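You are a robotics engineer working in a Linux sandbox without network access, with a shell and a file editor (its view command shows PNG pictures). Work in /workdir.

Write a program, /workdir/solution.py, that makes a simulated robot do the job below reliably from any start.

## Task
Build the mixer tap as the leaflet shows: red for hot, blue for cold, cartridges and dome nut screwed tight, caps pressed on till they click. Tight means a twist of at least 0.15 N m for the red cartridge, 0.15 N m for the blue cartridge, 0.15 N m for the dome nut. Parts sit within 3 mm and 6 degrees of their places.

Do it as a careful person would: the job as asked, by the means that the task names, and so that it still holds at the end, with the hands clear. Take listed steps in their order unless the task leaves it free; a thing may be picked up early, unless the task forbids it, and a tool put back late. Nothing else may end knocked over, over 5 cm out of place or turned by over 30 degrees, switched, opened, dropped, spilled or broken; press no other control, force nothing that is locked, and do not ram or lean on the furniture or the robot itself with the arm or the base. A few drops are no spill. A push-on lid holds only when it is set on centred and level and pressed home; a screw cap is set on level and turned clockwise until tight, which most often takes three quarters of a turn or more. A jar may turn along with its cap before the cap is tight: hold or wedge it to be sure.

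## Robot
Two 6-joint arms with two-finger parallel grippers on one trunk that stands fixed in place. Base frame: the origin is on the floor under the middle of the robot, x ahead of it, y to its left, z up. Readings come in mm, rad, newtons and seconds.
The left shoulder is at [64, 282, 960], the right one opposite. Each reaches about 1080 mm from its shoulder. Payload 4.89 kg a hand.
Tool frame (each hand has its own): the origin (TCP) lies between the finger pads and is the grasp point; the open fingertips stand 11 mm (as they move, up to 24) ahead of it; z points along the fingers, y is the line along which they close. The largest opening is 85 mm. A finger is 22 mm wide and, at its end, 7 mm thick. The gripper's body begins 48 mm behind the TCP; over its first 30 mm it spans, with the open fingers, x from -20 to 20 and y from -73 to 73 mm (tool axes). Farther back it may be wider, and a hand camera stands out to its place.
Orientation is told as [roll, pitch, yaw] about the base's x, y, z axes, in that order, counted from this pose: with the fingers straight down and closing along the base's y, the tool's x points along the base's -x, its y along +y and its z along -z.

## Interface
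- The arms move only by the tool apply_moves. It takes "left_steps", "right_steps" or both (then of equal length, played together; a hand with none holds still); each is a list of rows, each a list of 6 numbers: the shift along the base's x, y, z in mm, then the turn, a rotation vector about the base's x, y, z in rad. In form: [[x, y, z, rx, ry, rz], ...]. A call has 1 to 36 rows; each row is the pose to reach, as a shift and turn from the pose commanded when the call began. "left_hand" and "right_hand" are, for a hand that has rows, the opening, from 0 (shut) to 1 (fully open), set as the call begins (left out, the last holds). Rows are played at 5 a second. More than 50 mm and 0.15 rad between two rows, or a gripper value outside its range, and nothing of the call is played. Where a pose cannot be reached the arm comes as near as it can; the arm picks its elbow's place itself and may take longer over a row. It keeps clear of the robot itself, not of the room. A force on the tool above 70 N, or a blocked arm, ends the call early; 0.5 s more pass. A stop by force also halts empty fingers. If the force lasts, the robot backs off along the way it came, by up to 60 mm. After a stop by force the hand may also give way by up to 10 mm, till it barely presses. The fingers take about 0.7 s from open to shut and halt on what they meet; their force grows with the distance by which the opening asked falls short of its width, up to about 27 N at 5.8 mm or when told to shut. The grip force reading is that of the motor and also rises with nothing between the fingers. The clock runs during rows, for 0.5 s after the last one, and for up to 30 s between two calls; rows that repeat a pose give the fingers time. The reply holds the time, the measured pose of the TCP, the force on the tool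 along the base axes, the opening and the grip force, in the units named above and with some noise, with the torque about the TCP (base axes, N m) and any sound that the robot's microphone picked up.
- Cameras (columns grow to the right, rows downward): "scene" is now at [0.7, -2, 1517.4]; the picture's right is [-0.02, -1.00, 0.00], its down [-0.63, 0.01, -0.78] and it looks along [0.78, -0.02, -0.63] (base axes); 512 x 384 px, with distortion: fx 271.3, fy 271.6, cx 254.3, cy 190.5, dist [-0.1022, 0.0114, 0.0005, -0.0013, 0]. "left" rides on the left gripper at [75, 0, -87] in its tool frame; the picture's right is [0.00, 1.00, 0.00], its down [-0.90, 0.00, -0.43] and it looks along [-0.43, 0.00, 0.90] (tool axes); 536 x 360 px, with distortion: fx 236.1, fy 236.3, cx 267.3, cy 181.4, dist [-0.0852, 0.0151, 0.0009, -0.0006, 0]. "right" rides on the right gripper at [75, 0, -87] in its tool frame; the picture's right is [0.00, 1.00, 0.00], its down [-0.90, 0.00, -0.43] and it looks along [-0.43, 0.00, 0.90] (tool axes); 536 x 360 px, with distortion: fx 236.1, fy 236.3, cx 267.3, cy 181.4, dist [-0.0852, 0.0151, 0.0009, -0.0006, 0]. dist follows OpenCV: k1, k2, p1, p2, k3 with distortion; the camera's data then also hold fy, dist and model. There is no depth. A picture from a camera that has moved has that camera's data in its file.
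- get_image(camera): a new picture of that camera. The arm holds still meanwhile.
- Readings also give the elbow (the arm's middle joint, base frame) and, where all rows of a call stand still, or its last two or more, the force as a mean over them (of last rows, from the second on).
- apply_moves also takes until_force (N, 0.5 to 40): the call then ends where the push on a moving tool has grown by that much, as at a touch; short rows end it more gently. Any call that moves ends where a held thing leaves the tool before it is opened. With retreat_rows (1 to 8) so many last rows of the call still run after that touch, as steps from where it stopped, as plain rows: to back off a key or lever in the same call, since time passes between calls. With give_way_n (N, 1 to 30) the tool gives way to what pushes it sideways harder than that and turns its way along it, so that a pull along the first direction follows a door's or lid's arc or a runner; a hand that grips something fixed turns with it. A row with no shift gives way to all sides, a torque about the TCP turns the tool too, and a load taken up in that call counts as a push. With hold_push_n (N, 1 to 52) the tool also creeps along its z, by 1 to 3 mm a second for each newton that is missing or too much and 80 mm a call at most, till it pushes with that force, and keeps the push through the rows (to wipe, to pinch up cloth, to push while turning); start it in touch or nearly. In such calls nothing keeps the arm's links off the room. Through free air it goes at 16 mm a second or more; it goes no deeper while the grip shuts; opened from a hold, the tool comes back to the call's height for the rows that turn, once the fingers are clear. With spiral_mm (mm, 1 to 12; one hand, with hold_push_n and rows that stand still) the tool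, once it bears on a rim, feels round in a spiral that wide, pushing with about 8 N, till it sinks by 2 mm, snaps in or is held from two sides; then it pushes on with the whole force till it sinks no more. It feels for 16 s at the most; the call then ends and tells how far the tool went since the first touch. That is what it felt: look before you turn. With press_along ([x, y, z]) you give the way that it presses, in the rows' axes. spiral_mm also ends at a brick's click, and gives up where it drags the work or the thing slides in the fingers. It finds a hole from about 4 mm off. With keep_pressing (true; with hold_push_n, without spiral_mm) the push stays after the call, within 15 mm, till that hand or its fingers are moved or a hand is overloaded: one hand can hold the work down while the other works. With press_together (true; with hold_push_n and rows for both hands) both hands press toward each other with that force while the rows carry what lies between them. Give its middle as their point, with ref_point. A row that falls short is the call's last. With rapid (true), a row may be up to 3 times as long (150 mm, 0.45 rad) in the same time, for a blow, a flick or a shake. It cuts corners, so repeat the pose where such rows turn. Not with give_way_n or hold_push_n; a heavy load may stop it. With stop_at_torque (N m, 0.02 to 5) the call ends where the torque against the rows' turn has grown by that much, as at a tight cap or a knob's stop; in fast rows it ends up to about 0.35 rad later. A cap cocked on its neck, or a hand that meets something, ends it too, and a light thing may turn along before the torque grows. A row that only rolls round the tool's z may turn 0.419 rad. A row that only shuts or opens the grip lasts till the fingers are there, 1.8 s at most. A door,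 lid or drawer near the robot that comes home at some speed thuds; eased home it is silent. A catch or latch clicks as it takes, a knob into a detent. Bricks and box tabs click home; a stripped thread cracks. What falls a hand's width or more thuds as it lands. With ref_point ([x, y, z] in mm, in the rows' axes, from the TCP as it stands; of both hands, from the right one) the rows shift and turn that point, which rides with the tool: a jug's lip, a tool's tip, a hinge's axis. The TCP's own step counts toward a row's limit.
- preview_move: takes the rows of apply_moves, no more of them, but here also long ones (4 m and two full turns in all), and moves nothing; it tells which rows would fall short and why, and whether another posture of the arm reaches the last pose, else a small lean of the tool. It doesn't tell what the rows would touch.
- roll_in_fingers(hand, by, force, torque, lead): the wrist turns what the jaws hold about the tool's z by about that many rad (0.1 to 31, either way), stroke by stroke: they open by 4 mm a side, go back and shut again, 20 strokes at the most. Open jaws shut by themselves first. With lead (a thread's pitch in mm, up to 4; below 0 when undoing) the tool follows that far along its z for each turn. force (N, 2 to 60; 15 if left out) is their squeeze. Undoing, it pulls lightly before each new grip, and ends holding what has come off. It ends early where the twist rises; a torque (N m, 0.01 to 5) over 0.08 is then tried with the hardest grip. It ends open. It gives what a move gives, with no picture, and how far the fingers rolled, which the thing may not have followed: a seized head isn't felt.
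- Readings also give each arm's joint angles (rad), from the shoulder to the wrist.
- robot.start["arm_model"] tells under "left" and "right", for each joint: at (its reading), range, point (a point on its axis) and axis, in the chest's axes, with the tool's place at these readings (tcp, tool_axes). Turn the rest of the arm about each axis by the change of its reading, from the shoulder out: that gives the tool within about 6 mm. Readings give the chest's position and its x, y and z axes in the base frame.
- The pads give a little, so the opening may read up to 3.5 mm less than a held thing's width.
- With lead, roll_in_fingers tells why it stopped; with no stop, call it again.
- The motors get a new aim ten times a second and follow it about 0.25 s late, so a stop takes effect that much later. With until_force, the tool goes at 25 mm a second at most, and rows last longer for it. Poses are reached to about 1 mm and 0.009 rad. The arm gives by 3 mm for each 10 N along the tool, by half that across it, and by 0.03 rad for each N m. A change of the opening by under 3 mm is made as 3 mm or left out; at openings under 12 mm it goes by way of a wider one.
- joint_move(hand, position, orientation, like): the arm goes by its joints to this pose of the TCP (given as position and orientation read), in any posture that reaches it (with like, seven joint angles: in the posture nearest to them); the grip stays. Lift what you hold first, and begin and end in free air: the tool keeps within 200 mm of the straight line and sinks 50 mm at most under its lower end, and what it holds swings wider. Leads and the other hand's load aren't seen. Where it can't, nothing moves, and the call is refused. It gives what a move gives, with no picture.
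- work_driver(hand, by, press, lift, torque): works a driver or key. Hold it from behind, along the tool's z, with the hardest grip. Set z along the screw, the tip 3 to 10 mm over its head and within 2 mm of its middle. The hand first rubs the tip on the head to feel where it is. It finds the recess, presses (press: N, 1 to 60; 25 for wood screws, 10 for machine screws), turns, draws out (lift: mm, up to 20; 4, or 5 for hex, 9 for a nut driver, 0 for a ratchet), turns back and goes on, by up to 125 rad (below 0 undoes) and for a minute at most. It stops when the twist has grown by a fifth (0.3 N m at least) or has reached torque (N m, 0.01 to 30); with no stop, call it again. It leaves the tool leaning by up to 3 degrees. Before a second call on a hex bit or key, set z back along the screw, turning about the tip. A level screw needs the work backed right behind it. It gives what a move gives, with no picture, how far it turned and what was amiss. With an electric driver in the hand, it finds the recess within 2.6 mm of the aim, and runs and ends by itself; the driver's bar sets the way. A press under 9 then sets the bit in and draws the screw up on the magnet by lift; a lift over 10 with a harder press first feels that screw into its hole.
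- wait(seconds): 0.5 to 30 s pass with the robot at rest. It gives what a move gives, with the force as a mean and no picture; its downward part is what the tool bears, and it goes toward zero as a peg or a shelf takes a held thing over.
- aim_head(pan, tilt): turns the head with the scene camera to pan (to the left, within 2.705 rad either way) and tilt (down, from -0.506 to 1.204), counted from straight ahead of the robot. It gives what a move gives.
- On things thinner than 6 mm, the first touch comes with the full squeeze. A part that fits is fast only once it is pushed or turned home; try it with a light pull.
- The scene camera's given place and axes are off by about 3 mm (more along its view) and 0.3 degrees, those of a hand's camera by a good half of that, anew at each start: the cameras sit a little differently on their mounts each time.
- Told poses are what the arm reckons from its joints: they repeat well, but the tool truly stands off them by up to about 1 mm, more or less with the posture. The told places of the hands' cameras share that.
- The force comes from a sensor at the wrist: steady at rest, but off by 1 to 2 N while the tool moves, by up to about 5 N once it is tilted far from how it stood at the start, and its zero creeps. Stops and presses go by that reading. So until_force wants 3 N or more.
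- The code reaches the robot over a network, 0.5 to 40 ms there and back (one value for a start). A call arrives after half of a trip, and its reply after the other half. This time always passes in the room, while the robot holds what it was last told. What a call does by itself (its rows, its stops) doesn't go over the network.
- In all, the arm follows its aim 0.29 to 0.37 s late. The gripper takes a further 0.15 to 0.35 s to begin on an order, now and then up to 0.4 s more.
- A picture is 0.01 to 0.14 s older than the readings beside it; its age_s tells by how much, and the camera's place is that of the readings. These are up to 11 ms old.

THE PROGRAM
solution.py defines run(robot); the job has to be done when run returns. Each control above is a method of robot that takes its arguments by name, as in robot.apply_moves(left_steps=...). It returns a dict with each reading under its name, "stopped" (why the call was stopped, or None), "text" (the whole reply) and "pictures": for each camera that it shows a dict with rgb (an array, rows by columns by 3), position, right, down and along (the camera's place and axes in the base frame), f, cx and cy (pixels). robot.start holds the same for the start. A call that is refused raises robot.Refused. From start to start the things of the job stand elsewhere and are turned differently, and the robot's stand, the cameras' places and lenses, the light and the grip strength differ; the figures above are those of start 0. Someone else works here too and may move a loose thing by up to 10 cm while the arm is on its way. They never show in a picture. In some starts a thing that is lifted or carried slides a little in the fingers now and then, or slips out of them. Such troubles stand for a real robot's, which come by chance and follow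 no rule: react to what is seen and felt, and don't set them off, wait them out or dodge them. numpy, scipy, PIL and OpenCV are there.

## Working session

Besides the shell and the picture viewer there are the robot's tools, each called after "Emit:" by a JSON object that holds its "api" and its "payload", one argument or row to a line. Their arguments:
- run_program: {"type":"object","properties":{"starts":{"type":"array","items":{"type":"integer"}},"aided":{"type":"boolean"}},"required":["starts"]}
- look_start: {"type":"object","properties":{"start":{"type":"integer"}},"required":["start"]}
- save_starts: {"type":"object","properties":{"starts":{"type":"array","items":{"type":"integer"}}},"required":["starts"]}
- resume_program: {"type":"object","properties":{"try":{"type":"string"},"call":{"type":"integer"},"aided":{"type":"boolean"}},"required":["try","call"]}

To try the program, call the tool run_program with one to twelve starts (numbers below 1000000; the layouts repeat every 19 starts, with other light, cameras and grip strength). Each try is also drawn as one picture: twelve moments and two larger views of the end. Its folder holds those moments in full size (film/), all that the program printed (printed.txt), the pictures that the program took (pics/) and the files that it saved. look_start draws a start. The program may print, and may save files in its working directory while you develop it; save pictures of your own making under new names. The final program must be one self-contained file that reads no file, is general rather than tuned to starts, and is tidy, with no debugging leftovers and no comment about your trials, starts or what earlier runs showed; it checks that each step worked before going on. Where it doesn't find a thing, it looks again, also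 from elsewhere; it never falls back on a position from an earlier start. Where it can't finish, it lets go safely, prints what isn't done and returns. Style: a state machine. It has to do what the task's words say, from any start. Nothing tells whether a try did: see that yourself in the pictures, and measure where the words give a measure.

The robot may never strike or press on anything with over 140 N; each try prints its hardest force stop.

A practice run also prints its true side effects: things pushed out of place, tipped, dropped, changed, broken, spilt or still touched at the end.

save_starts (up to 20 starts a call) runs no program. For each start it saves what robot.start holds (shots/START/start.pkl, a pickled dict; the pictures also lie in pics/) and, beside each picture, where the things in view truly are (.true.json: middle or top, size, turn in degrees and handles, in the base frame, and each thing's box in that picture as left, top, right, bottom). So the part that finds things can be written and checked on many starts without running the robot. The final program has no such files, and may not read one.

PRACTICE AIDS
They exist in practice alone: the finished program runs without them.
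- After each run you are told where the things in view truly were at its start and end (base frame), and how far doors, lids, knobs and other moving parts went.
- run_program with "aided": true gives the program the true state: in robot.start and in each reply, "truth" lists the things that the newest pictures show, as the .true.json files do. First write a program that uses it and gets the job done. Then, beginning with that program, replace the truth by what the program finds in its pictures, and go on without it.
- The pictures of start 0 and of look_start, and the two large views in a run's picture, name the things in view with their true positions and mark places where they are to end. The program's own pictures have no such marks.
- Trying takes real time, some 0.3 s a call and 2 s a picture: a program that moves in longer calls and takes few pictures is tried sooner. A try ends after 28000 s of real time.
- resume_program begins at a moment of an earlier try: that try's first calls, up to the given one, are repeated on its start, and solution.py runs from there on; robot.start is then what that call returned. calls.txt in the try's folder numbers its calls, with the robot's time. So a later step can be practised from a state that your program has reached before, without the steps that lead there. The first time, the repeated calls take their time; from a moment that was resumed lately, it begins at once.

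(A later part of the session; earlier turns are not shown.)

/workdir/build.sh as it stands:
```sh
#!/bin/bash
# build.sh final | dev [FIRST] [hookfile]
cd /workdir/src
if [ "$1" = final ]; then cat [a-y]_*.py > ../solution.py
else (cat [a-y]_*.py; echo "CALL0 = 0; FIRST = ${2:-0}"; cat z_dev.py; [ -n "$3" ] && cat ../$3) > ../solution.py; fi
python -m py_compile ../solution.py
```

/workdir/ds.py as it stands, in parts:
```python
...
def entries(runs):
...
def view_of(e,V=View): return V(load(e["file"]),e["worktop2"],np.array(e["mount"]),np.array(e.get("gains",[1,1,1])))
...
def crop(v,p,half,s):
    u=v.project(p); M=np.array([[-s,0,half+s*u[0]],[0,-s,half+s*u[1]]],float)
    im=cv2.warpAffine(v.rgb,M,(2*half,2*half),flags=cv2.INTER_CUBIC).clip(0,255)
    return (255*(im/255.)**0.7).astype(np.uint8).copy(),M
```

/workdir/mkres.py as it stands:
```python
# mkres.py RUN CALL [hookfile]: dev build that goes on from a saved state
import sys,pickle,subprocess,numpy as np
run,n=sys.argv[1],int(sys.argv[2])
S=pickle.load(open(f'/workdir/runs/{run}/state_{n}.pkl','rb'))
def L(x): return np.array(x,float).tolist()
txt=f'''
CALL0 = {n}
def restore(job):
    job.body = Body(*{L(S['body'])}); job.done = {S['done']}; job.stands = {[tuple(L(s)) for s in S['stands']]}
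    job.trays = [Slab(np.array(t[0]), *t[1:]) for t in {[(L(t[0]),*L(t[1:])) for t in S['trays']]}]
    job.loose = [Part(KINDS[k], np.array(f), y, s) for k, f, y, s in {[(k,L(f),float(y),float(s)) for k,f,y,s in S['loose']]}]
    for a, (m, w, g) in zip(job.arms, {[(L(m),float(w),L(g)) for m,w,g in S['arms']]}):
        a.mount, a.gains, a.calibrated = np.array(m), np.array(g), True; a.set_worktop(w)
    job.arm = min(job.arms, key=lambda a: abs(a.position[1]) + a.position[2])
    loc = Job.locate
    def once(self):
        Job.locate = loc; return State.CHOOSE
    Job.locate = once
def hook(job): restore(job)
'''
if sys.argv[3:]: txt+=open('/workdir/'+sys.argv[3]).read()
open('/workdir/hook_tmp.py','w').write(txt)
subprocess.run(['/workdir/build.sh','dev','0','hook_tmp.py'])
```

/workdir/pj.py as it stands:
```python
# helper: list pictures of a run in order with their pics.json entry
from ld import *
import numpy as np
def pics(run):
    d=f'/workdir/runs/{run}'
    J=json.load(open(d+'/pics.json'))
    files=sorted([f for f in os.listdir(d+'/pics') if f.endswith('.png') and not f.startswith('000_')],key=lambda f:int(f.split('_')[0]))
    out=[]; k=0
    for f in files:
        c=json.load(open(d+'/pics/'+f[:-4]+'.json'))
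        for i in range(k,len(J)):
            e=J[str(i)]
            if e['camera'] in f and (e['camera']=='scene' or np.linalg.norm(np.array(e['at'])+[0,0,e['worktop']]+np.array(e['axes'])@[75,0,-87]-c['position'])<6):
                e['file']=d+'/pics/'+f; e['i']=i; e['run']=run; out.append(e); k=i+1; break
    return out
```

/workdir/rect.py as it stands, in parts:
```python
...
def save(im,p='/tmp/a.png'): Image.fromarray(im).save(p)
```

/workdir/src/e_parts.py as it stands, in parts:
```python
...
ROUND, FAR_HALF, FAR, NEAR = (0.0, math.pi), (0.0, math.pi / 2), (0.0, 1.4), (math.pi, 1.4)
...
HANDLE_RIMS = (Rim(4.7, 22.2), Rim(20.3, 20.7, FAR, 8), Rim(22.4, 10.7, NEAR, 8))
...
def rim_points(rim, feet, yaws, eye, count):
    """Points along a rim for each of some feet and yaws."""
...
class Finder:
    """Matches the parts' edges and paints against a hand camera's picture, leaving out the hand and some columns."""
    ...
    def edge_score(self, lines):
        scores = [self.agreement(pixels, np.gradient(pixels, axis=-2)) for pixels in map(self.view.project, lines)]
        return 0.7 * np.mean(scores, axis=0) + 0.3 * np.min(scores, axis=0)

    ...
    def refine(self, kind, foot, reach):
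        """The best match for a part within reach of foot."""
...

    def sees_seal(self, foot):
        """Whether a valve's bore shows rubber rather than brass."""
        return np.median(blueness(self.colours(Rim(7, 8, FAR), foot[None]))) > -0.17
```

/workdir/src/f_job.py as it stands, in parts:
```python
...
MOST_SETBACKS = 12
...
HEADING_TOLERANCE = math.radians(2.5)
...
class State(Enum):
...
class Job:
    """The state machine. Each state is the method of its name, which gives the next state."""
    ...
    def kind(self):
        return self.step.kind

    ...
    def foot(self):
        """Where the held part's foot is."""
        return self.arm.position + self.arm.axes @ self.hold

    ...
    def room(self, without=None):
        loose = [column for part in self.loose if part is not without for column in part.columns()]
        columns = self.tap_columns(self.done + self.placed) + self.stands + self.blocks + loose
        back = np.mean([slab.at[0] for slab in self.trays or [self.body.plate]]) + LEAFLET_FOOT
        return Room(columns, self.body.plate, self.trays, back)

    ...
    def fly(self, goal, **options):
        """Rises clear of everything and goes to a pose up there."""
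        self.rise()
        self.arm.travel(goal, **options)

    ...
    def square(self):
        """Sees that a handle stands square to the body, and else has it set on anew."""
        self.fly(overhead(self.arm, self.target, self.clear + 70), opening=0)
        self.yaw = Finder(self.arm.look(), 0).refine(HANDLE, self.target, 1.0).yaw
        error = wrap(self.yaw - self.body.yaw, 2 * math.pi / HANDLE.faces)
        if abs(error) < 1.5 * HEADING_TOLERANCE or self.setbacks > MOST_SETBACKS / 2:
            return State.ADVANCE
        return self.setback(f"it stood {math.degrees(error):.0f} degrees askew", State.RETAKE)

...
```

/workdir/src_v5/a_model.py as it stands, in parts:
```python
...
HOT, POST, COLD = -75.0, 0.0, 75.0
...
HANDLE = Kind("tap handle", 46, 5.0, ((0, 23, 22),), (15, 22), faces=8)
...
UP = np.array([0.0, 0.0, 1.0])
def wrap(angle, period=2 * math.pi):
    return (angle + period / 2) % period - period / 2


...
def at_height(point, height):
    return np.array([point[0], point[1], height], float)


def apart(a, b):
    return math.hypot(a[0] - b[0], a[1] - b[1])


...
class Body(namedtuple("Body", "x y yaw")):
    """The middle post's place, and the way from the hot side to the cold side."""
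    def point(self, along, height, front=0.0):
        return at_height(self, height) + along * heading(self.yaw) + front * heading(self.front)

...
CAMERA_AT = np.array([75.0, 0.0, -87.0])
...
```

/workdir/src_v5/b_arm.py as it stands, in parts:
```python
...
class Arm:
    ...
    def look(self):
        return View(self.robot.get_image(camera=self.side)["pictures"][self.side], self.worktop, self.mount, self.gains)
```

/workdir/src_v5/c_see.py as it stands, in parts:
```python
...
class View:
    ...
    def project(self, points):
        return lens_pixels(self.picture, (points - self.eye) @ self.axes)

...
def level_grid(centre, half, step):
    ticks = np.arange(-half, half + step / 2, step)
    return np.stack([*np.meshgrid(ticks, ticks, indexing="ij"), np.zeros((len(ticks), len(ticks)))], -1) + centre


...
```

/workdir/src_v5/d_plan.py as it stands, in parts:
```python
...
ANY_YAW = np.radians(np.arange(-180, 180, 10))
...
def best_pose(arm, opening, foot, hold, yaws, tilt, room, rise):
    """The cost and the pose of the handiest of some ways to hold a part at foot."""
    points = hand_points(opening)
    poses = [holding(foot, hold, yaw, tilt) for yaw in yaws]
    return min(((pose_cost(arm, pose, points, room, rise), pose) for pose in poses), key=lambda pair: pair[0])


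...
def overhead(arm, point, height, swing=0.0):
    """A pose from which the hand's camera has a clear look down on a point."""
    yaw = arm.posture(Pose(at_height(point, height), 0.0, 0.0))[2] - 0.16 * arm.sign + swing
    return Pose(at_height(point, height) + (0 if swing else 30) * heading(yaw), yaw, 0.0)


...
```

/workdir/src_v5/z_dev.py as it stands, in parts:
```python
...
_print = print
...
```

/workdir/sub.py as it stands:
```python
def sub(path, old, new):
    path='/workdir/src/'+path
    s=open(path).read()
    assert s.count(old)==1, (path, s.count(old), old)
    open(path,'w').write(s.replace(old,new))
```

Emit:
{"api": "resume_program", "payload": {
  "try": "028_start73",
  "call": 280,
  "aided": true
}}

```text
start 73: the program ran to its end; ended at 970 s after 228 calls; force stops 0; side effects: none; picture: runs/029_start73/film.png
truly, at the start (base frame, mm): mixer body middle [784.0, -61.0, 912.0], turned -93.0 degrees; rubber seal middle [725.0, -275.0, 868.0], turned 179.0 degrees; chrome cover middle [744.0, 277.0, 878.0], turned 177.0 degrees; tap handle middle [834.0, 272.0, 875.0], turned 177.0 degrees; glide ring middle [785.0, -281.0, 874.0], turned 179.0 degrees; rubber seal middle [723.0, -330.0, 868.0], turned 179.0 degrees; chrome cover middle [736.0, 117.0, 878.0], turned 177.0 degrees; tap handle middle [826.0, 112.0, 875.0], turned 177.0 degrees; glide ring middle [783.0, -351.0, 874.0], turned 179.0 degrees; swivel spout middle [842.0, -382.0, 899.0], turned 179.0 degrees; red cartridge middle [830.0, 192.0, 897.0], turned 177.0 degrees; red handle cap middle [721.0, -445.0, 870.0], turned 179.0 degrees; blue cartridge middle [740.0, 197.0, 897.0], turned 177.0 degrees; dome nut middle [781.0, -421.0, 875.0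], turned 179.0 degrees; kitchen scale tare button middle [714.0, 375.0, 879.0], slid to -0.0 (shut 0.0, open 2.0); green tray middle [785.0, 195.0, 866.0], turned -93.0 degrees
truly, at the end (base frame, mm): mixer body middle [784.0, -61.0, 912.0], turned -93.0 degrees; chrome cover middle [815.0, -138.0, 924.0], turned 127.0 degrees; tap handle middle [823.0, 12.0, 949.0], turned 178.0 degrees; glide ring middle [785.0, -281.0, 874.0], turned 179.0 degrees; chrome cover middle [824.0, 12.0, 924.0], turned 157.0 degrees; tap handle middle [815.0, -138.0, 949.0], turned 86.0 degrees; glide ring middle [783.0, -351.0, 874.0], turned 179.0 degrees; swivel spout middle [842.0, -382.0, 899.0], turned 179.0 degrees; red cartridge middle [823.0, 12.0, 936.0], turned -165.0 degrees; red handle cap middle [721.0, -445.0, 870.0], turned 179.0 degrees; blue handle cap middle [722.0, -390.0, 870.0], turned 179.0 degrees; dome nut middle [781.0, -421.0, 875.0], turned 179.0 degrees; mixer tap leaflet middle [1005.0, -70.0, 993.0], turned -90.0 degrees; teal tray middle [788.0, -362.0, 881.0], turned -91.0 degrees; green tray middle [785.0, 195.0, 866.0], turned -93.0 degrees; teaspoon middle [995.0, -325.0, 867.0], turned 174.0 degrees
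truly, parts that move: kitchen scale tare button slides from 0 (shut) to 2 (open) mm: -0 at the start, -0 to -0 on the way, -0 at the end
Step 8, tap handle: it stood -4 degrees askew
tilt 14 pre -1/0 w62.4 | shut -1/0 w45.9 | carried -8/0 w45.6 | down F[2.  0.  0.2] -8/0 w45.6 | open -8/0 w62.4 || end -8 seen -4
tilt 18 pre -4/0 w61.9 | shut -4/0 w45.9 | carried -4/0 w45.9 | down F[ 1.2 -0.5  1.1] -4/0 w45.9 | open -4/0 w61.6 || end -4 seen +1
tilt 18 pre -5/0 w62.4 | shut -4/0 w45.9 | carried -4/1 w45.9 | down F[0.3 0.8 1.4] -4/0 w45.9 | open -4/0 w61.6 || end -4 seen +0
tilt 18 pre -4/0 w62.7 | shut -4/0 w45.9 | carried -4/0 w45.9 | down F[0.3 0.1 1.3] -4/0 w45.9 | open -4/0 w61.6 || end -4 seen +3
tilt 18 pre -7/0 w61.6 | shut -7/0 w45.6 | carried -7/0 w45.6 | down F[0.8 0.  1.6] -11/0 w45.1 | open -11/0 w61.9 || end -12 seen -1
Step 8, tap handle: it stood -7 degrees askew
tilt 18 pre -11/0 w61.9 | shut -11/0 w45.1 | carried -11/0 w45.1 | down F[ 0.8 -0.1  0.4] -11/0 w45.1 | open -11/0 w61.9 || end -11 seen -7
tilt 18 pre -4/0 w61.6 | shut -4/0 w44.8 | carried -3/1 w44.8 | down F[0.9 0.9 0.6] -3/1 w44.8 | open -3/0 w61.9 || end -3 seen -3
tilt 18 pre +0/0 w62.7 | shut -1/0 w44.5 | carried -1/0 w44.5 | down F[0.  0.1 1.1] -1/0 w44.5 | open -1/0 w62.4 || end -1 seen +0
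Step 8, tap handle: it stood 5 degrees askew
tilt 18 pre -1/0 w61.6 | shut -1/0 w44.5 | carried -1/0 w44.5 | down F[0.2 0.3 1.1] -1/0 w44.5 | open -1/0 w62.4 || end -1 seen +5
```

```bash
cd /workdir && export OMP_NUM_THREADS=1 OPENBLAS_NUM_THREADS=1; cat > t_h3.py <<'E'
from ds import *
exec(src('e'))
E=entries(['029_start73'])
rows=[]
for st,s in (('square',5),('check',4)):
  row=[]
  for e in [e for e in E if e['state']==st][:5]:
    b=Body(*e['body']); foot=b.point(COLD,78); v=view_of(e)
    t=min([t for t in e['truth'] if t['name']=='tap handle'],key=lambda t:apart(t['centre'],foot))
    im,M=crop(v,foot+15*UP,155,s)
    for rim in HANDLE_RIMS[1:]:
        px=v.project(rim_points(rim,foot[None],math.radians(t['yaw']),v.eye,60)[0])
        for p in px@M[:,:2].T+M[:,2]: cv2.circle(im,(int(p[0]+.5),int(p[1]+.5)),1,(255,0,255),-1)
    row.append(im)
  rows.append(np.hstack(row))
Image.fromarray(np.vstack(rows)).save('pics/t.png')
E
python t_h3.py
```

```text
(no output)
```

View /workdir/pics/t.png

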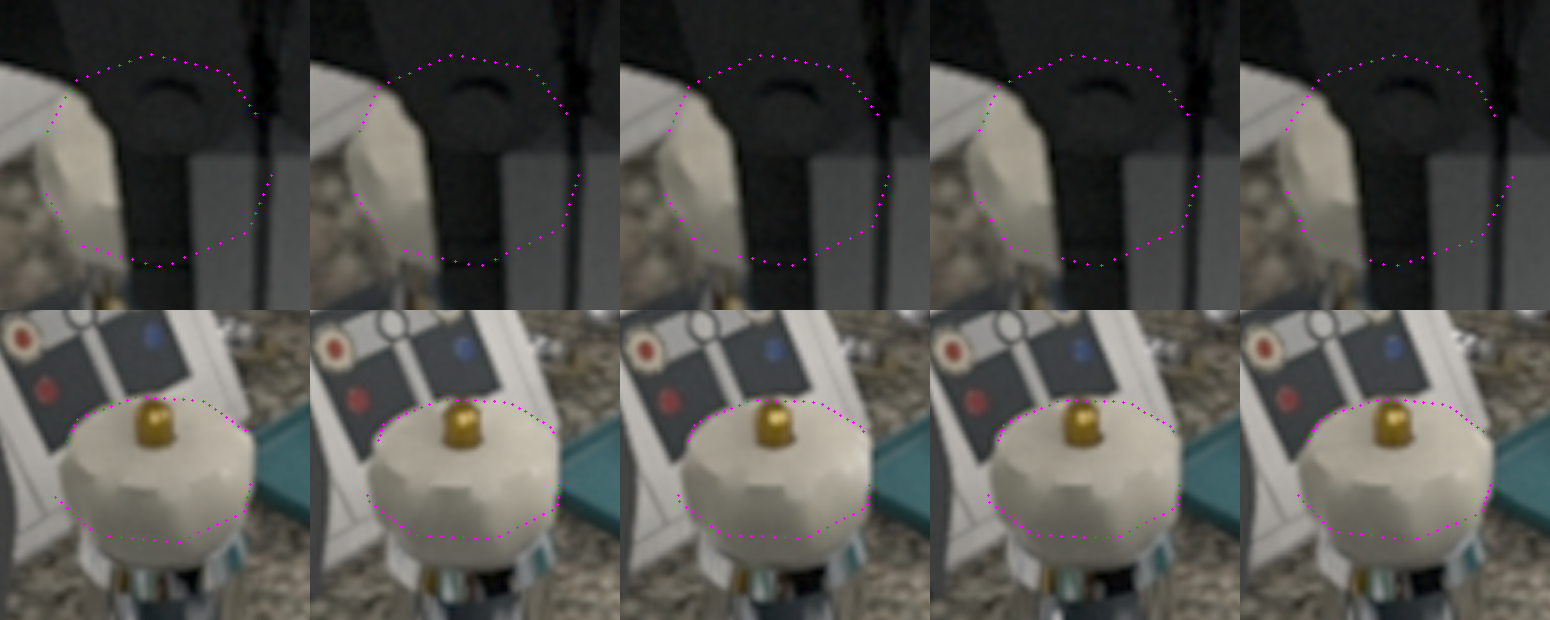

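```bash
cd /workdir && python - <<'E'
from sub import sub
sub('f_job.py','''        self.fly(overhead(self.arm, self.target, self.clear + 70), opening=0)
        self.yaw = Finder(self.arm.look(), 0).refine(HANDLE, self.target, 1.0).yaw
        error = wrap(self.yaw - self.body.yaw, 2 * math.pi / HANDLE.faces)
        if abs(error) < 1.5 * HEADING_TOLERANCE or self.setbacks > MOST_SETBACKS / 2:
            return State.ADVANCE
''','''        eye = at_height(self.target, self.clear + 40 - CAMERA_AT[2])
        cost, pose = best_pose(self.arm, 0, eye, CAMERA_AT, ANY_YAW, 0.0, self.room(), 0.0)
        if cost == math.inf or self.setbacks > MOST_SETBACKS / 2:
            return State.ADVANCE
        self.fly(pose, opening=0)
        self.yaw = Finder(self.arm.look(), 0).handle_yaw(self.target)
        error = wrap(self.yaw - self.body.yaw, 2 * math.pi / HANDLE.faces)
        if abs(error) < 1.5 * HEADING_TOLERANCE:
            return State.ADVANCE
''')
sub('e_parts.py','''    def sees_seal(self, foot):''','''    def handle_yaw(self, foot):
        """The yaw of a handle that is seen from straight above, by its outline."""
        feet, outline = level_grid(foot, 2.0, 0.4).reshape(-1, 3), HANDLE_RIMS[-1]._replace(arc=ROUND)
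        return max(np.radians(np.arange(0, 360 / HANDLE.faces, 0.5)),
                   key=lambda yaw: self.edge_score([rim_points(outline, feet, yaw, self.view.eye, 128)]).max())

    def sees_seal(self, foot):''')
E
python mkres.py 028_start73 280 hook_twist.py
```

```text
(no output)
```

Emit:
{"api": "resume_program", "payload": {
  "try": "028_start73",
  "call": 280,
  "aided": true
}}

```text
start 73: the program ran to its end; ended at 954 s after 206 calls; force stops 0; side effects: none; picture: runs/030_start73/film.png
truly, at the start (base frame, mm): mixer body middle [784.0, -61.0, 912.0], turned -93.0 degrees; rubber seal middle [725.0, -275.0, 868.0], turned 179.0 degrees; chrome cover middle [744.0, 277.0, 878.0], turned 177.0 degrees; tap handle middle [834.0, 272.0, 875.0], turned 177.0 degrees; glide ring middle [785.0, -281.0, 874.0], turned 179.0 degrees; rubber seal middle [723.0, -330.0, 868.0], turned 179.0 degrees; chrome cover middle [736.0, 117.0, 878.0], turned 177.0 degrees; tap handle middle [826.0, 112.0, 875.0], turned 177.0 degrees; glide ring middle [783.0, -351.0, 874.0], turned 179.0 degrees; swivel spout middle [842.0, -382.0, 899.0], turned 179.0 degrees; red cartridge middle [830.0, 192.0, 897.0], turned 177.0 degrees; red handle cap middle [721.0, -445.0, 870.0], turned 179.0 degrees; blue cartridge middle [740.0, 197.0, 897.0], turned 177.0 degrees; dome nut middle [781.0, -421.0, 875.0], turned 179.0 degrees; kitchen scale tare button middle [714.0, 375.0, 879.0], slid to -0.0 (shut 0.0, open 2.0); green tray middle [785.0, 195.0, 866.0], turned -93.0 degrees
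truly, at the end (base frame, mm): mixer body middle [784.0, -61.0, 912.0], turned -93.0 degrees; chrome cover middle [815.0, -138.0, 924.0], turned 127.0 degrees; tap handle middle [823.0, 12.0, 949.0], turned 178.0 degrees; glide ring middle [785.0, -281.0, 874.0], turned 179.0 degrees; chrome cover middle [824.0, 12.0, 924.0], turned 157.0 degrees; tap handle middle [814.0, -138.0, 949.0], turned 133.0 degrees; glide ring middle [783.0, -351.0, 874.0], turned 179.0 degrees; swivel spout middle [842.0, -382.0, 899.0], turned 179.0 degrees; red cartridge middle [823.0, 12.0, 936.0], turned -165.0 degrees; red handle cap middle [721.0, -445.0, 870.0], turned 179.0 degrees; blue cartridge middle [815.0, -138.0, 936.0], turned 167.0 degrees; blue handle cap middle [722.0, -390.0, 870.0], turned 179.0 degrees; dome nut middle [781.0, -421.0, 875.0], turned 179.0 degrees; mixer tap leaflet middle [1005.0, -70.0, 993.0], turned -90.0 degrees; teal tray middle [788.0, -362.0, 881.0], turned -91.0 degrees; teaspoon middle [995.0, -325.0, 867.0], turned 174.0 degrees
truly, parts that move: kitchen scale tare button slides from 0 (shut) to 2 (open) mm: -0 at the start, -0 to -0 on the way, -0 at the end; kettle switch turns from 0 (shut) to 14 (open) degrees: 0 at the start, 0 to 0 on the way, 0 at the end
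tilt 14 pre +1/0 w62.4 | shut +1/0 w45.9 | carried +1/0 w45.9 | down F[-0.7  1.1  0.1] +1/0 w45.9 | open +1/0 w61.9 || end +2 seen +1
tilt 18 pre +1/0 w62.4 | shut +1/1 w45.9 | carried +0/1 w45.9 | down F[0.8 0.4 1.3] -0/0 w45.9 | open -0/0 w61.9 || end +0 seen -0
tilt 18 pre -0/0 w61.9 | shut -0/0 w45.9 | carried +0/0 w45.9 | down F[0.3 0.2 1.5] -0/0 w45.9 | open -0/0 w61.9 || end +0 seen -0
tilt 18 pre +0/0 w61.6 | shut +0/0 w45.9 | carried +0/0 w45.9 | down F[ 0.7 -0.2  1.6] +0/0 w45.9 | open +0/0 w61.9 || end +0 seen -0
tilt 18 pre +1/0 w61.9 | shut +1/0 w45.9 | carried +1/0 w45.9 | down F[0.4 0.3 0.4] +1/0 w45.9 | open +1/0 w61.9 || end +1 seen -0
tilt 18 pre +1/0 w62.7 | shut +1/0 w45.9 | carried +1/1 w45.9 | down F[0.  0.2 1.2] +1/0 w45.9 | open +1/0 w61.9 || end +1 seen -0
tilt 18 pre +1/0 w62.4 | shut +1/0 w45.9 | carried +1/0 w45.9 | down F[0.5 0.  1.3] +1/0 w45.9 | open +1/0 w61.9 || end +1 seen -0
tilt 18 pre +1/0 w61.9 | shut +1/0 w45.9 | carried +1/0 w45.9 | down F[1.  0.2 1.1] +1/0 w45.9 | open +1/0 w61.9 || end +1 seen -0
tilt 18 pre +1/0 w61.9 | shut +1/0 w45.9 | carried +1/0 w45.9 | down F[ 1.  -0.1  1.6] +1/0 w45.9 | open +1/0 w61.9 || end +1 seen -0
```

```bash
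cd /workdir && cat > hook_err.py <<'E'
def hook(job):
    import random
    rnd = random.Random(int(abs(job.robot.start['left_position'][0] * 1000)))
    grip, seen = Job.grip, set()
    def g(self):
        r = grip(self)
        if r is State.CARRY and self.done not in seen:
            seen.add(self.done)
            if self.kind.threaded: self.hold = self.hold + (rnd.choice((-6.5, 6.5)), 0, 0)
            if self.kind is HANDLE: d = rnd.choice((-1, 1)) * rnd.uniform(8, 15); _print('  twist', round(d)); self.turned += math.radians(d)
        return r
    Job.grip = g
E
./build.sh dev 0 hook_err.py
```

```text
(no output)
```

Emit:
{"api": "run_program", "payload": {
  "starts": [75,70,72,68,76,78]
}}

```text
start 75: the program ran to its end; ended at 949 s after 422 calls; force stops 0; side effects: none; picture: runs/031_start75/film.png
truly, at the start (base frame, mm): mixer body middle [812.0, -16.0, 912.0], turned -93.0 degrees; rubber seal middle [719.0, -192.0, 868.0], turned 179.0 degrees; chrome cover middle [745.0, 320.0, 878.0], turned -180.0 degrees; tap handle middle [835.0, 320.0, 875.0], turned -180.0 degrees; glide ring middle [779.0, -198.0, 874.0], turned 179.0 degrees; rubber seal middle [718.0, -247.0, 868.0], turned 179.0 degrees; chrome cover middle [745.0, 160.0, 878.0], turned -180.0 degrees; tap handle middle [835.0, 160.0, 875.0], turned -180.0 degrees; glide ring middle [777.0, -268.0, 874.0], turned 179.0 degrees; swivel spout middle [837.0, -298.0, 899.0], turned 179.0 degrees; red cartridge middle [835.0, 240.0, 897.0], turned 180.0 degrees; red handle cap middle [716.0, -362.0, 870.0], turned 179.0 degrees; blue cartridge middle [745.0, 240.0, 897.0], turned 180.0 degrees; blue handle cap middle [717.0, -307.0, 870.0], turned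 179.0 degrees; dome nut middle [776.0, -338.0, 875.0], turned 179.0 degrees; kitchen scale tare button middle [714.0, 425.0, 879.0], slid to -0.0 (shut 0.0, open 2.0)
truly, at the end (base frame, mm): mixer body middle [812.0, -16.0, 912.0], turned -93.0 degrees; chrome cover middle [745.0, 320.0, 878.0], turned -180.0 degrees; tap handle middle [835.0, 320.0, 875.0], turned -180.0 degrees; glide ring middle [779.0, -198.0, 874.0], turned 179.0 degrees; chrome cover middle [745.0, 160.0, 878.0], turned -180.0 degrees; tap handle middle [835.0, 160.0, 875.0], turned -180.0 degrees; glide ring middle [777.0, -268.0, 874.0], turned 179.0 degrees; swivel spout middle [837.0, -298.0, 899.0], turned 179.0 degrees; red cartridge middle [909.0, 49.0, 892.0], turned -180.0 degrees; red handle cap middle [716.0, -362.0, 870.0], turned 179.0 degrees; blue cartridge middle [745.0, 240.0, 897.0], turned -180.0 degrees; blue handle cap middle [717.0, -307.0, 870.0], turned 179.0 degrees; dome nut middle [776.0, -338.0, 875.0], turned 179.0 degrees; kitchen scale tare button middle [714.0, 425.0, 879.0], slid to -0.0 (shut 0.0, open 2.0); kitchen scale middle [800.0, 480.0, 869.0], turned -90.0 degrees; teal tray middle [782.0, -278.0, 881.0], turned -91.0 degrees
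truly, parts that move: kitchen scale tare button slides from 0 (shut) to 2 (open) mm: -0 at the start, -0 to -0 on the way, -0 at the end
Step 3, red cartridge: it does not stand in its thread
Step 3, red cartridge: it does not stand free in a tray
Step 3, red cartridge: no hand can take it as it lies
Step 3, red cartridge: it does not stand free in a tray
Step 3, red cartridge: no hand can take it as it lies
Step 3, red cartridge: it does not stand free in a tray
Step 3, red cartridge: no hand can take it as it lies
Step 3, red cartridge: it does not stand free in a tray
Step 3, red cartridge: no hand can take it as it lies
Step 3, red cartridge: it can't be found
Not done: red cartridge, blue cartridge, chrome cover, chrome cover, tap handle, tap handle, red handle cap, blue handle cap, glide ring, swivel spout, glide ring, dome nut

start 70: the program ran to its end; ended at 1659 s after 715 calls; force stops 0; side effects: none; picture: runs/031_start70/film.png
truly, at the start (base frame, mm): mixer body middle [812.0, -28.0, 912.0], turned -93.0 degrees; rubber seal middle [725.0, -195.0, 868.0], turned 180.0 degrees; chrome cover middle [732.0, 306.0, 878.0], turned 180.0 degrees; tap handle middle [822.0, 306.0, 875.0], turned 180.0 degrees; glide ring middle [785.0, -200.0, 874.0], turned 180.0 degrees; rubber seal middle [725.0, -250.0, 868.0], turned 180.0 degrees; chrome cover middle [732.0, 146.0, 878.0], turned 180.0 degrees; tap handle middle [822.0, 146.0, 875.0], turned 180.0 degrees; glide ring middle [785.0, -270.0, 874.0], turned 180.0 degrees; swivel spout middle [845.0, -299.0, 899.0], turned 180.0 degrees; red cartridge middle [822.0, 226.0, 897.0], turned 180.0 degrees; red handle cap middle [725.0, -365.0, 870.0], turned 180.0 degrees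; blue cartridge middle [732.0, 226.0, 897.0], turned 180.0 degrees; blue handle cap middle [725.0, -310.0, 870.0], turned 180.0 degrees; dome nut middle [785.0, -340.0, 875.0], turned 180.0 degrees; teal tray middle [790.0, -280.0, 881.0], turned -90.0 degrees
truly, at the end (base frame, mm): mixer body middle [811.0, -28.0, 912.0], turned -93.0 degrees; chrome cover middle [843.0, -104.0, 924.0], turned 130.0 degrees; tap handle middle [851.0, 45.0, 949.0], turned 176.0 degrees; glide ring middle [846.0, -31.0, 950.0], turned 171.0 degrees; chrome cover middle [851.0, 45.0, 924.0], turned 161.0 degrees; tap handle middle [842.0, -105.0, 949.0], turned 123.0 degrees; glide ring middle [847.0, -30.0, 909.0], turned -128.0 degrees; swivel spout middle [780.0, -26.0, 944.0], turned -94.0 degrees; red cartridge middle [851.0, 45.0, 936.0], turned -165.0 degrees; red handle cap middle [851.0, 45.0, 967.0], turned -146.0 degrees; blue cartridge middle [842.0, -105.0, 936.0], turned -14.0 degrees; blue handle cap middle [842.0, -105.0, 967.0], turned -170.0 degrees; dome nut middle [846.0, -30.0, 964.0], turned -165.0 degrees; kitchen scale middle [800.0, 480.0, 869.0], turned -90.0 degrees; teal tray middle [790.0, -280.0, 881.0], turned -90.0 degrees
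truly, parts that move: kitchen scale tare button slides from 0 (shut) to 2 (open) mm: -0 at the start, -0 to -0 on the way, -0 at the end
Step 4, blue cartridge: the fingers met something on the way down
Step 4, blue cartridge: it stands 3 mm too high
Step 4, blue cartridge: the fingers did not get it
Step 4, blue cartridge: it stands 3 mm too high
Step 4, blue cartridge: the fingers did not get it
Step 4, blue cartridge: it is not tight yet
Step 4, blue cartridge: it does not stand in its thread
Step 4, blue cartridge: it does not stand free in a tray
  twist -15
Step 7, tap handle: it stood 14 degrees askew
Step 8, tap handle: the fingers met something on the way down
  twist 10
The tap is built.

start 72: the program ran to its end; ended at 386 s after 207 calls; force stops 0; side effects: mixer valve hot is still touched; picture: runs/031_start72/film.png
truly, at the start (base frame, mm): mixer body middle [734.0, -41.0, 912.0], turned 175.0 degrees; rubber seal middle [672.0, -220.0, 868.0], turned 179.0 degrees; chrome cover middle [682.0, 312.0, 878.0], turned -180.0 degrees; tap handle middle [772.0, 312.0, 875.0], turned -180.0 degrees; glide ring middle [732.0, -226.0, 874.0], turned 179.0 degrees; rubber seal middle [671.0, -275.0, 868.0], turned 179.0 degrees; chrome cover middle [682.0, 152.0, 878.0], turned -180.0 degrees; tap handle middle [772.0, 152.0, 875.0], turned -180.0 degrees; glide ring middle [731.0, -296.0, 874.0], turned 179.0 degrees; swivel spout middle [791.0, -326.0, 899.0], turned 179.0 degrees; red cartridge middle [772.0, 232.0, 897.0], turned -180.0 degrees; red handle cap middle [670.0, -390.0, 870.0], turned 179.0 degrees; blue cartridge middle [682.0, 232.0, 897.0], turned -180.0 degrees; blue handle cap middle [671.0, -335.0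, 870.0], turned 179.0 degrees; dome nut middle [730.0, -366.0, 875.0], turned 179.0 degrees; teal tray middle [736.0, -306.0, 881.0], turned -91.0 degrees
truly, at the end (base frame, mm): mixer body middle [734.0, -41.0, 912.0], turned 175.0 degrees; chrome cover middle [682.0, 312.0, 878.0], turned -180.0 degrees; tap handle middle [772.0, 312.0, 875.0], turned -180.0 degrees; glide ring middle [732.0, -226.0, 874.0], turned 179.0 degrees; rubber seal middle [807.0, -82.0, 898.0], turned 151.0 degrees; chrome cover middle [682.0, 152.0, 878.0], turned -180.0 degrees; tap handle middle [772.0, 152.0, 875.0], turned -180.0 degrees; glide ring middle [731.0, -296.0, 874.0], turned 179.0 degrees; swivel spout middle [791.0, -326.0, 899.0], turned 179.0 degrees; red cartridge middle [694.0, -260.0, 1032.0], turned 47.0 degrees; red handle cap middle [670.0, -390.0, 870.0], turned 179.0 degrees; blue cartridge middle [682.0, 232.0, 897.0], turned -180.0 degrees; blue handle cap middle [671.0, -335.0, 870.0], turned 179.0 degrees; dome nut middle [730.0, -366.0, 875.0], turned 179.0 degrees; teal tray middle [736.0, -306.0, 881.0], turned -91.0 degrees; teaspoon middle [945.0, -275.0, 867.0], turned 174.0 degrees
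truly, parts that move: kitchen scale tare button slides from 0 (shut) to 2 (open) mm: -0 at the start, -0 to -0 on the way, -0 at the end
Step 1, rubber seal: it is not there on a closer look
Step 3, red cartridge: it does not stand in its thread
Step 3, red cartridge: it does not stand free in a tray
Step 3, red cartridge: row 1 steps farther than a row can; nothing moved
Step 3, red cartridge: row 1 steps farther than a row can; nothing moved
Step 3, red cartridge: row 1 steps farther than a row can; nothing moved
Step 3, red cartridge: row 1 steps farther than a row can; nothing moved
Step 3, red cartridge: row 1 steps farther than a row can; nothing moved
Step 3, red cartridge: row 1 steps farther than a row can; nothing moved
Step 3, red cartridge: row 1 steps farther than a row can; nothing moved
Step 3, red cartridge: row 1 steps farther than a row can; nothing moved
Step 3, red cartridge: row 1 steps farther than a row can; nothing moved
Step 3, red cartridge: row 1 steps farther than a row can; nothing moved
Step 3, red cartridge: row 1 steps farther than a row can; nothing moved
Not done: red cartridge, blue cartridge, chrome cover, chrome cover, tap handle, tap handle, red handle cap, blue handle cap, glide ring, swivel spout, glide ring, dome nut

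start 68: the program ran to its end; ended at 1700 s after 788 calls; force stops 0; side effects: none; picture: runs/031_start68/film.png
truly, at the start (base frame, mm): mixer body middle [666.0, -15.0, 912.0], turned -84.0 degrees; rubber seal middle [612.0, -228.0, 868.0], turned 180.0 degrees; chrome cover middle [645.0, 320.0, 878.0], turned -180.0 degrees; tap handle middle [735.0, 320.0, 875.0], turned -180.0 degrees; glide ring middle [672.0, -233.0, 874.0], turned 180.0 degrees; rubber seal middle [612.0, -283.0, 868.0], turned 180.0 degrees; chrome cover middle [645.0, 160.0, 878.0], turned -180.0 degrees; tap handle middle [735.0, 160.0, 875.0], turned -180.0 degrees; glide ring middle [672.0, -303.0, 874.0], turned 180.0 degrees; swivel spout middle [732.0, -333.0, 899.0], turned 180.0 degrees; red cartridge middle [735.0, 240.0, 897.0], turned 180.0 degrees; red handle cap middle [611.0, -398.0, 870.0], turned 180.0 degrees; blue cartridge middle [645.0, 240.0, 897.0], turned 180.0 degrees; blue handle cap middle [611.0, -343.0, 870.0], turned 180.0 degrees; dome nut middle [671.0, -373.0, 875.0], turned 180.0 degrees; teal tray middle [677.0, -313.0, 881.0], turned -90.0 degrees
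truly, at the end (base frame, mm): mixer body middle [666.0, -14.0, 912.0], turned -84.0 degrees; chrome cover middle [694.0, 64.0, 924.0], turned 160.0 degrees; tap handle middle [708.0, -85.0, 949.0], turned 141.0 degrees; glide ring middle [701.0, -10.0, 909.0], turned -134.0 degrees; chrome cover middle [709.0, -84.0, 924.0], turned 160.0 degrees; tap handle middle [693.0, 64.0, 949.0], turned 141.0 degrees; glide ring middle [701.0, -11.0, 950.0], turned -161.0 degrees; swivel spout middle [635.0, -17.0, 944.0], turned -85.0 degrees; red cartridge middle [693.0, 64.0, 936.0], turned 66.0 degrees; red handle cap middle [693.0, 64.0, 967.0], turned -138.0 degrees; blue cartridge middle [709.0, -85.0, 936.0], turned 57.0 degrees; blue handle cap middle [709.0, -85.0, 967.0], turned -149.0 degrees; dome nut middle [701.0, -11.0, 964.0], turned -145.0 degrees; kitchen scale middle [700.0, 480.0, 869.0], turned -90.0 degrees; teal tray middle [677.0, -313.0, 881.0], turned -90.0 degrees; green tray middle [690.0, 240.0, 866.0], turned -90.0 degrees
truly, parts that move: kitchen scale tare button slides from 0 (shut) to 2 (open) mm: -0 at the start, -0 to -0 on the way, -0 at the end; top drawer slides from 0 (shut) to 515 (open) mm: -0 at the start, -0 to -0 on the way, -0 at the end
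Step 2, rubber seal: it is not there on a closer look
Step 3, red cartridge: it does not stand in its thread
Step 3, red cartridge: it does not stand free in a tray
Step 4, blue cartridge: it does not stand in its thread
Step 4, blue cartridge: it does not stand free in a tray
  twist -11
Step 7, tap handle: it stood 11 degrees askew
  twist 14
Step 8, tap handle: it stood -14 degrees askew
The tap is built.

start 76: the program ran to its end; ended at 1386 s after 598 calls; force stops 0; side effects: none; picture: runs/031_start76/film.png
truly, at the start (base frame, mm): mixer body middle [787.0, -81.0, 912.0], turned -3.0 degrees; rubber seal middle [724.0, -234.0, 868.0], turned 180.0 degrees; chrome cover middle [745.0, 270.0, 878.0], turned -180.0 degrees; tap handle middle [835.0, 270.0, 875.0], turned -180.0 degrees; glide ring middle [784.0, -239.0, 874.0], turned 180.0 degrees; rubber seal middle [724.0, -289.0, 868.0], turned 180.0 degrees; chrome cover middle [745.0, 110.0, 878.0], turned -180.0 degrees; tap handle middle [835.0, 110.0, 875.0], turned -180.0 degrees; glide ring middle [784.0, -309.0, 874.0], turned 180.0 degrees; swivel spout middle [843.0, -339.0, 899.0], turned 180.0 degrees; red cartridge middle [835.0, 190.0, 897.0], turned 180.0 degrees; red handle cap middle [723.0, -404.0, 870.0], turned 180.0 degrees; blue cartridge middle [745.0, 190.0, 897.0], turned 180.0 degrees; blue handle cap middle [723.0, -349.0, 870.0], turned 180.0 degrees; dome nut middle [783.0, -379.0, 875.0], turned 180.0 degrees; kitchen scale tare button middle [714.0, 375.0, 879.0], slid to -0.0 (shut 0.0, open 2.0)
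truly, at the end (base frame, mm): mixer body middle [787.0, -81.0, 912.0], turned -3.0 degrees; chrome cover middle [714.0, -43.0, 924.0], turned 151.0 degrees; tap handle middle [863.0, -50.0, 949.0], turned -139.0 degrees; glide ring middle [789.0, -46.0, 950.0], turned 171.0 degrees; tap handle middle [714.0, -43.0, 949.0], turned 132.0 degrees; glide ring middle [788.0, -45.0, 909.0], turned -159.0 degrees; swivel spout middle [785.0, -112.0, 944.0], turned -3.0 degrees; red cartridge middle [714.0, -42.0, 936.0], turned -175.0 degrees; red handle cap middle [714.0, -42.0, 967.0], turned -147.0 degrees; blue cartridge middle [863.0, -49.0, 936.0], turned 177.0 degrees; dome nut middle [789.0, -46.0, 964.0], turned -144.0 degrees; kitchen scale middle [800.0, 430.0, 869.0], turned -90.0 degrees; teal tray middle [788.0, -319.0, 881.0], turned -90.0 degrees; potato middle [760.0, 640.0, 886.0], turned -180.0 degrees
truly, parts that move: kitchen scale tare button slides from 0 (shut) to 2 (open) mm: -0 at the start, -0 to -0 on the way, -0 at the end; kettle switch turns from 0 (shut) to 14 (open) degrees: 0 at the start, 0 to 0 on the way, 0 at the end; top drawer slides from 0 (shut) to 515 (open) mm: -0 at the start, -0 to -0 on the way, -0 at the end
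Step 5, chrome cover: it is not there on a closer look
  twist -11
Step 7, tap handle: it stood 18 degrees askew
  twist -12
Step 8, tap handle: it stood 12 degrees askew
Step 8, tap handle: it stood 6 degrees askew
The tap is built.

start 78: the program ran to its end; ended at 3338 s after 1560 calls; force stops 0; side effects: none; picture: runs/031_start78/film.png
truly, at the start (base frame, mm): mixer body middle [676.0, -74.0, 912.0], turned -175.0 degrees; rubber seal middle [616.0, -236.0, 868.0], turned 179.0 degrees; chrome cover middle [637.0, 281.0, 878.0], turned -180.0 degrees; tap handle middle [727.0, 282.0, 875.0], turned -180.0 degrees; glide ring middle [675.0, -243.0, 874.0], turned 179.0 degrees; rubber seal middle [614.0, -291.0, 868.0], turned 179.0 degrees; chrome cover middle [638.0, 121.0, 878.0], turned -180.0 degrees; tap handle middle [728.0, 122.0, 875.0], turned -180.0 degrees; glide ring middle [674.0, -313.0, 874.0], turned 179.0 degrees; swivel spout middle [733.0, -343.0, 899.0], turned 179.0 degrees; red cartridge middle [727.0, 202.0, 897.0], turned -180.0 degrees; red handle cap middle [611.0, -406.0, 870.0], turned 179.0 degrees; blue cartridge middle [637.0, 201.0, 897.0], turned -180.0 degrees; blue handle cap middle [613.0, -351.0, 870.0], turned 179.0 degrees; dome nut middle [672.0, -383.0, 875.0], turned 179.0 degrees; kitchen scale tare button middle [614.0, 375.0, 879.0], slid to -0.0 (shut 0.0, open 2.0)
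truly, at the end (base frame, mm): mixer body middle [676.0, -74.0, 912.0], turned -175.0 degrees; chrome cover middle [604.0, -115.0, 924.0], turned 148.0 degrees; tap handle middle [753.0, -103.0, 949.0], turned 139.0 degrees; glide ring middle [679.0, -110.0, 909.0], turned -161.0 degrees; chrome cover middle [754.0, -104.0, 924.0], turned 160.0 degrees; tap handle middle [604.0, -116.0, 949.0], turned 139.0 degrees; glide ring middle [678.0, -110.0, 950.0], turned -101.0 degrees; swivel spout middle [673.0, -43.0, 944.0], turned -175.0 degrees; red handle cap middle [753.0, -103.0, 967.0], turned -157.0 degrees; blue handle cap middle [604.0, -115.0, 967.0], turned -146.0 degrees; dome nut middle [695.0, -42.0, 883.0], turned -141.0 degrees; kitchen scale tare button middle [614.0, 375.0, 879.0], slid to -0.0 (shut 0.0, open 2.0); kitchen scale middle [700.0, 430.0, 869.0], turned -90.0 degrees; teal tray middle [678.0, -323.0, 881.0], turned -91.0 degrees; potato middle [660.0, 640.0, 886.0], turned 180.0 degrees; green tray middle [682.0, 201.0, 866.0], turned -90.0 degrees
truly, parts that move: kitchen scale tare button slides from 0 (shut) to 2 (open) mm: -0 at the start, -0 to -0 on the way, -0 at the end
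Step 6, chrome cover: the fingers did not get it
Step 6, chrome cover: it is not where it was
  twist -12
Step 7, tap handle: it stood 13 degrees askew
  twist 9
Step 8, tap handle: it stood -8 degrees askew
Step 14, dome nut: it does not stand in its thread
Step 14, dome nut: it does not stand free in a tray
Step 14, dome nut: no hand can take it as it lies
Step 14, dome nut: it does not stand free in a tray
Step 14, dome nut: no hand can take it as it lies
Step 14, dome nut: it does not stand free in a tray
Step 14, dome nut: no hand can take it as it lies
Step 14, dome nut: it does not stand free in a tray
Step 14, dome nut: no hand can take it as it lies
Step 14, dome nut: no hand can take it
Step 14, dome nut: it is not where it was
Step 14, dome nut: no hand can take it
Step 14, dome nut: it is not where it was
Not done: dome nut
```

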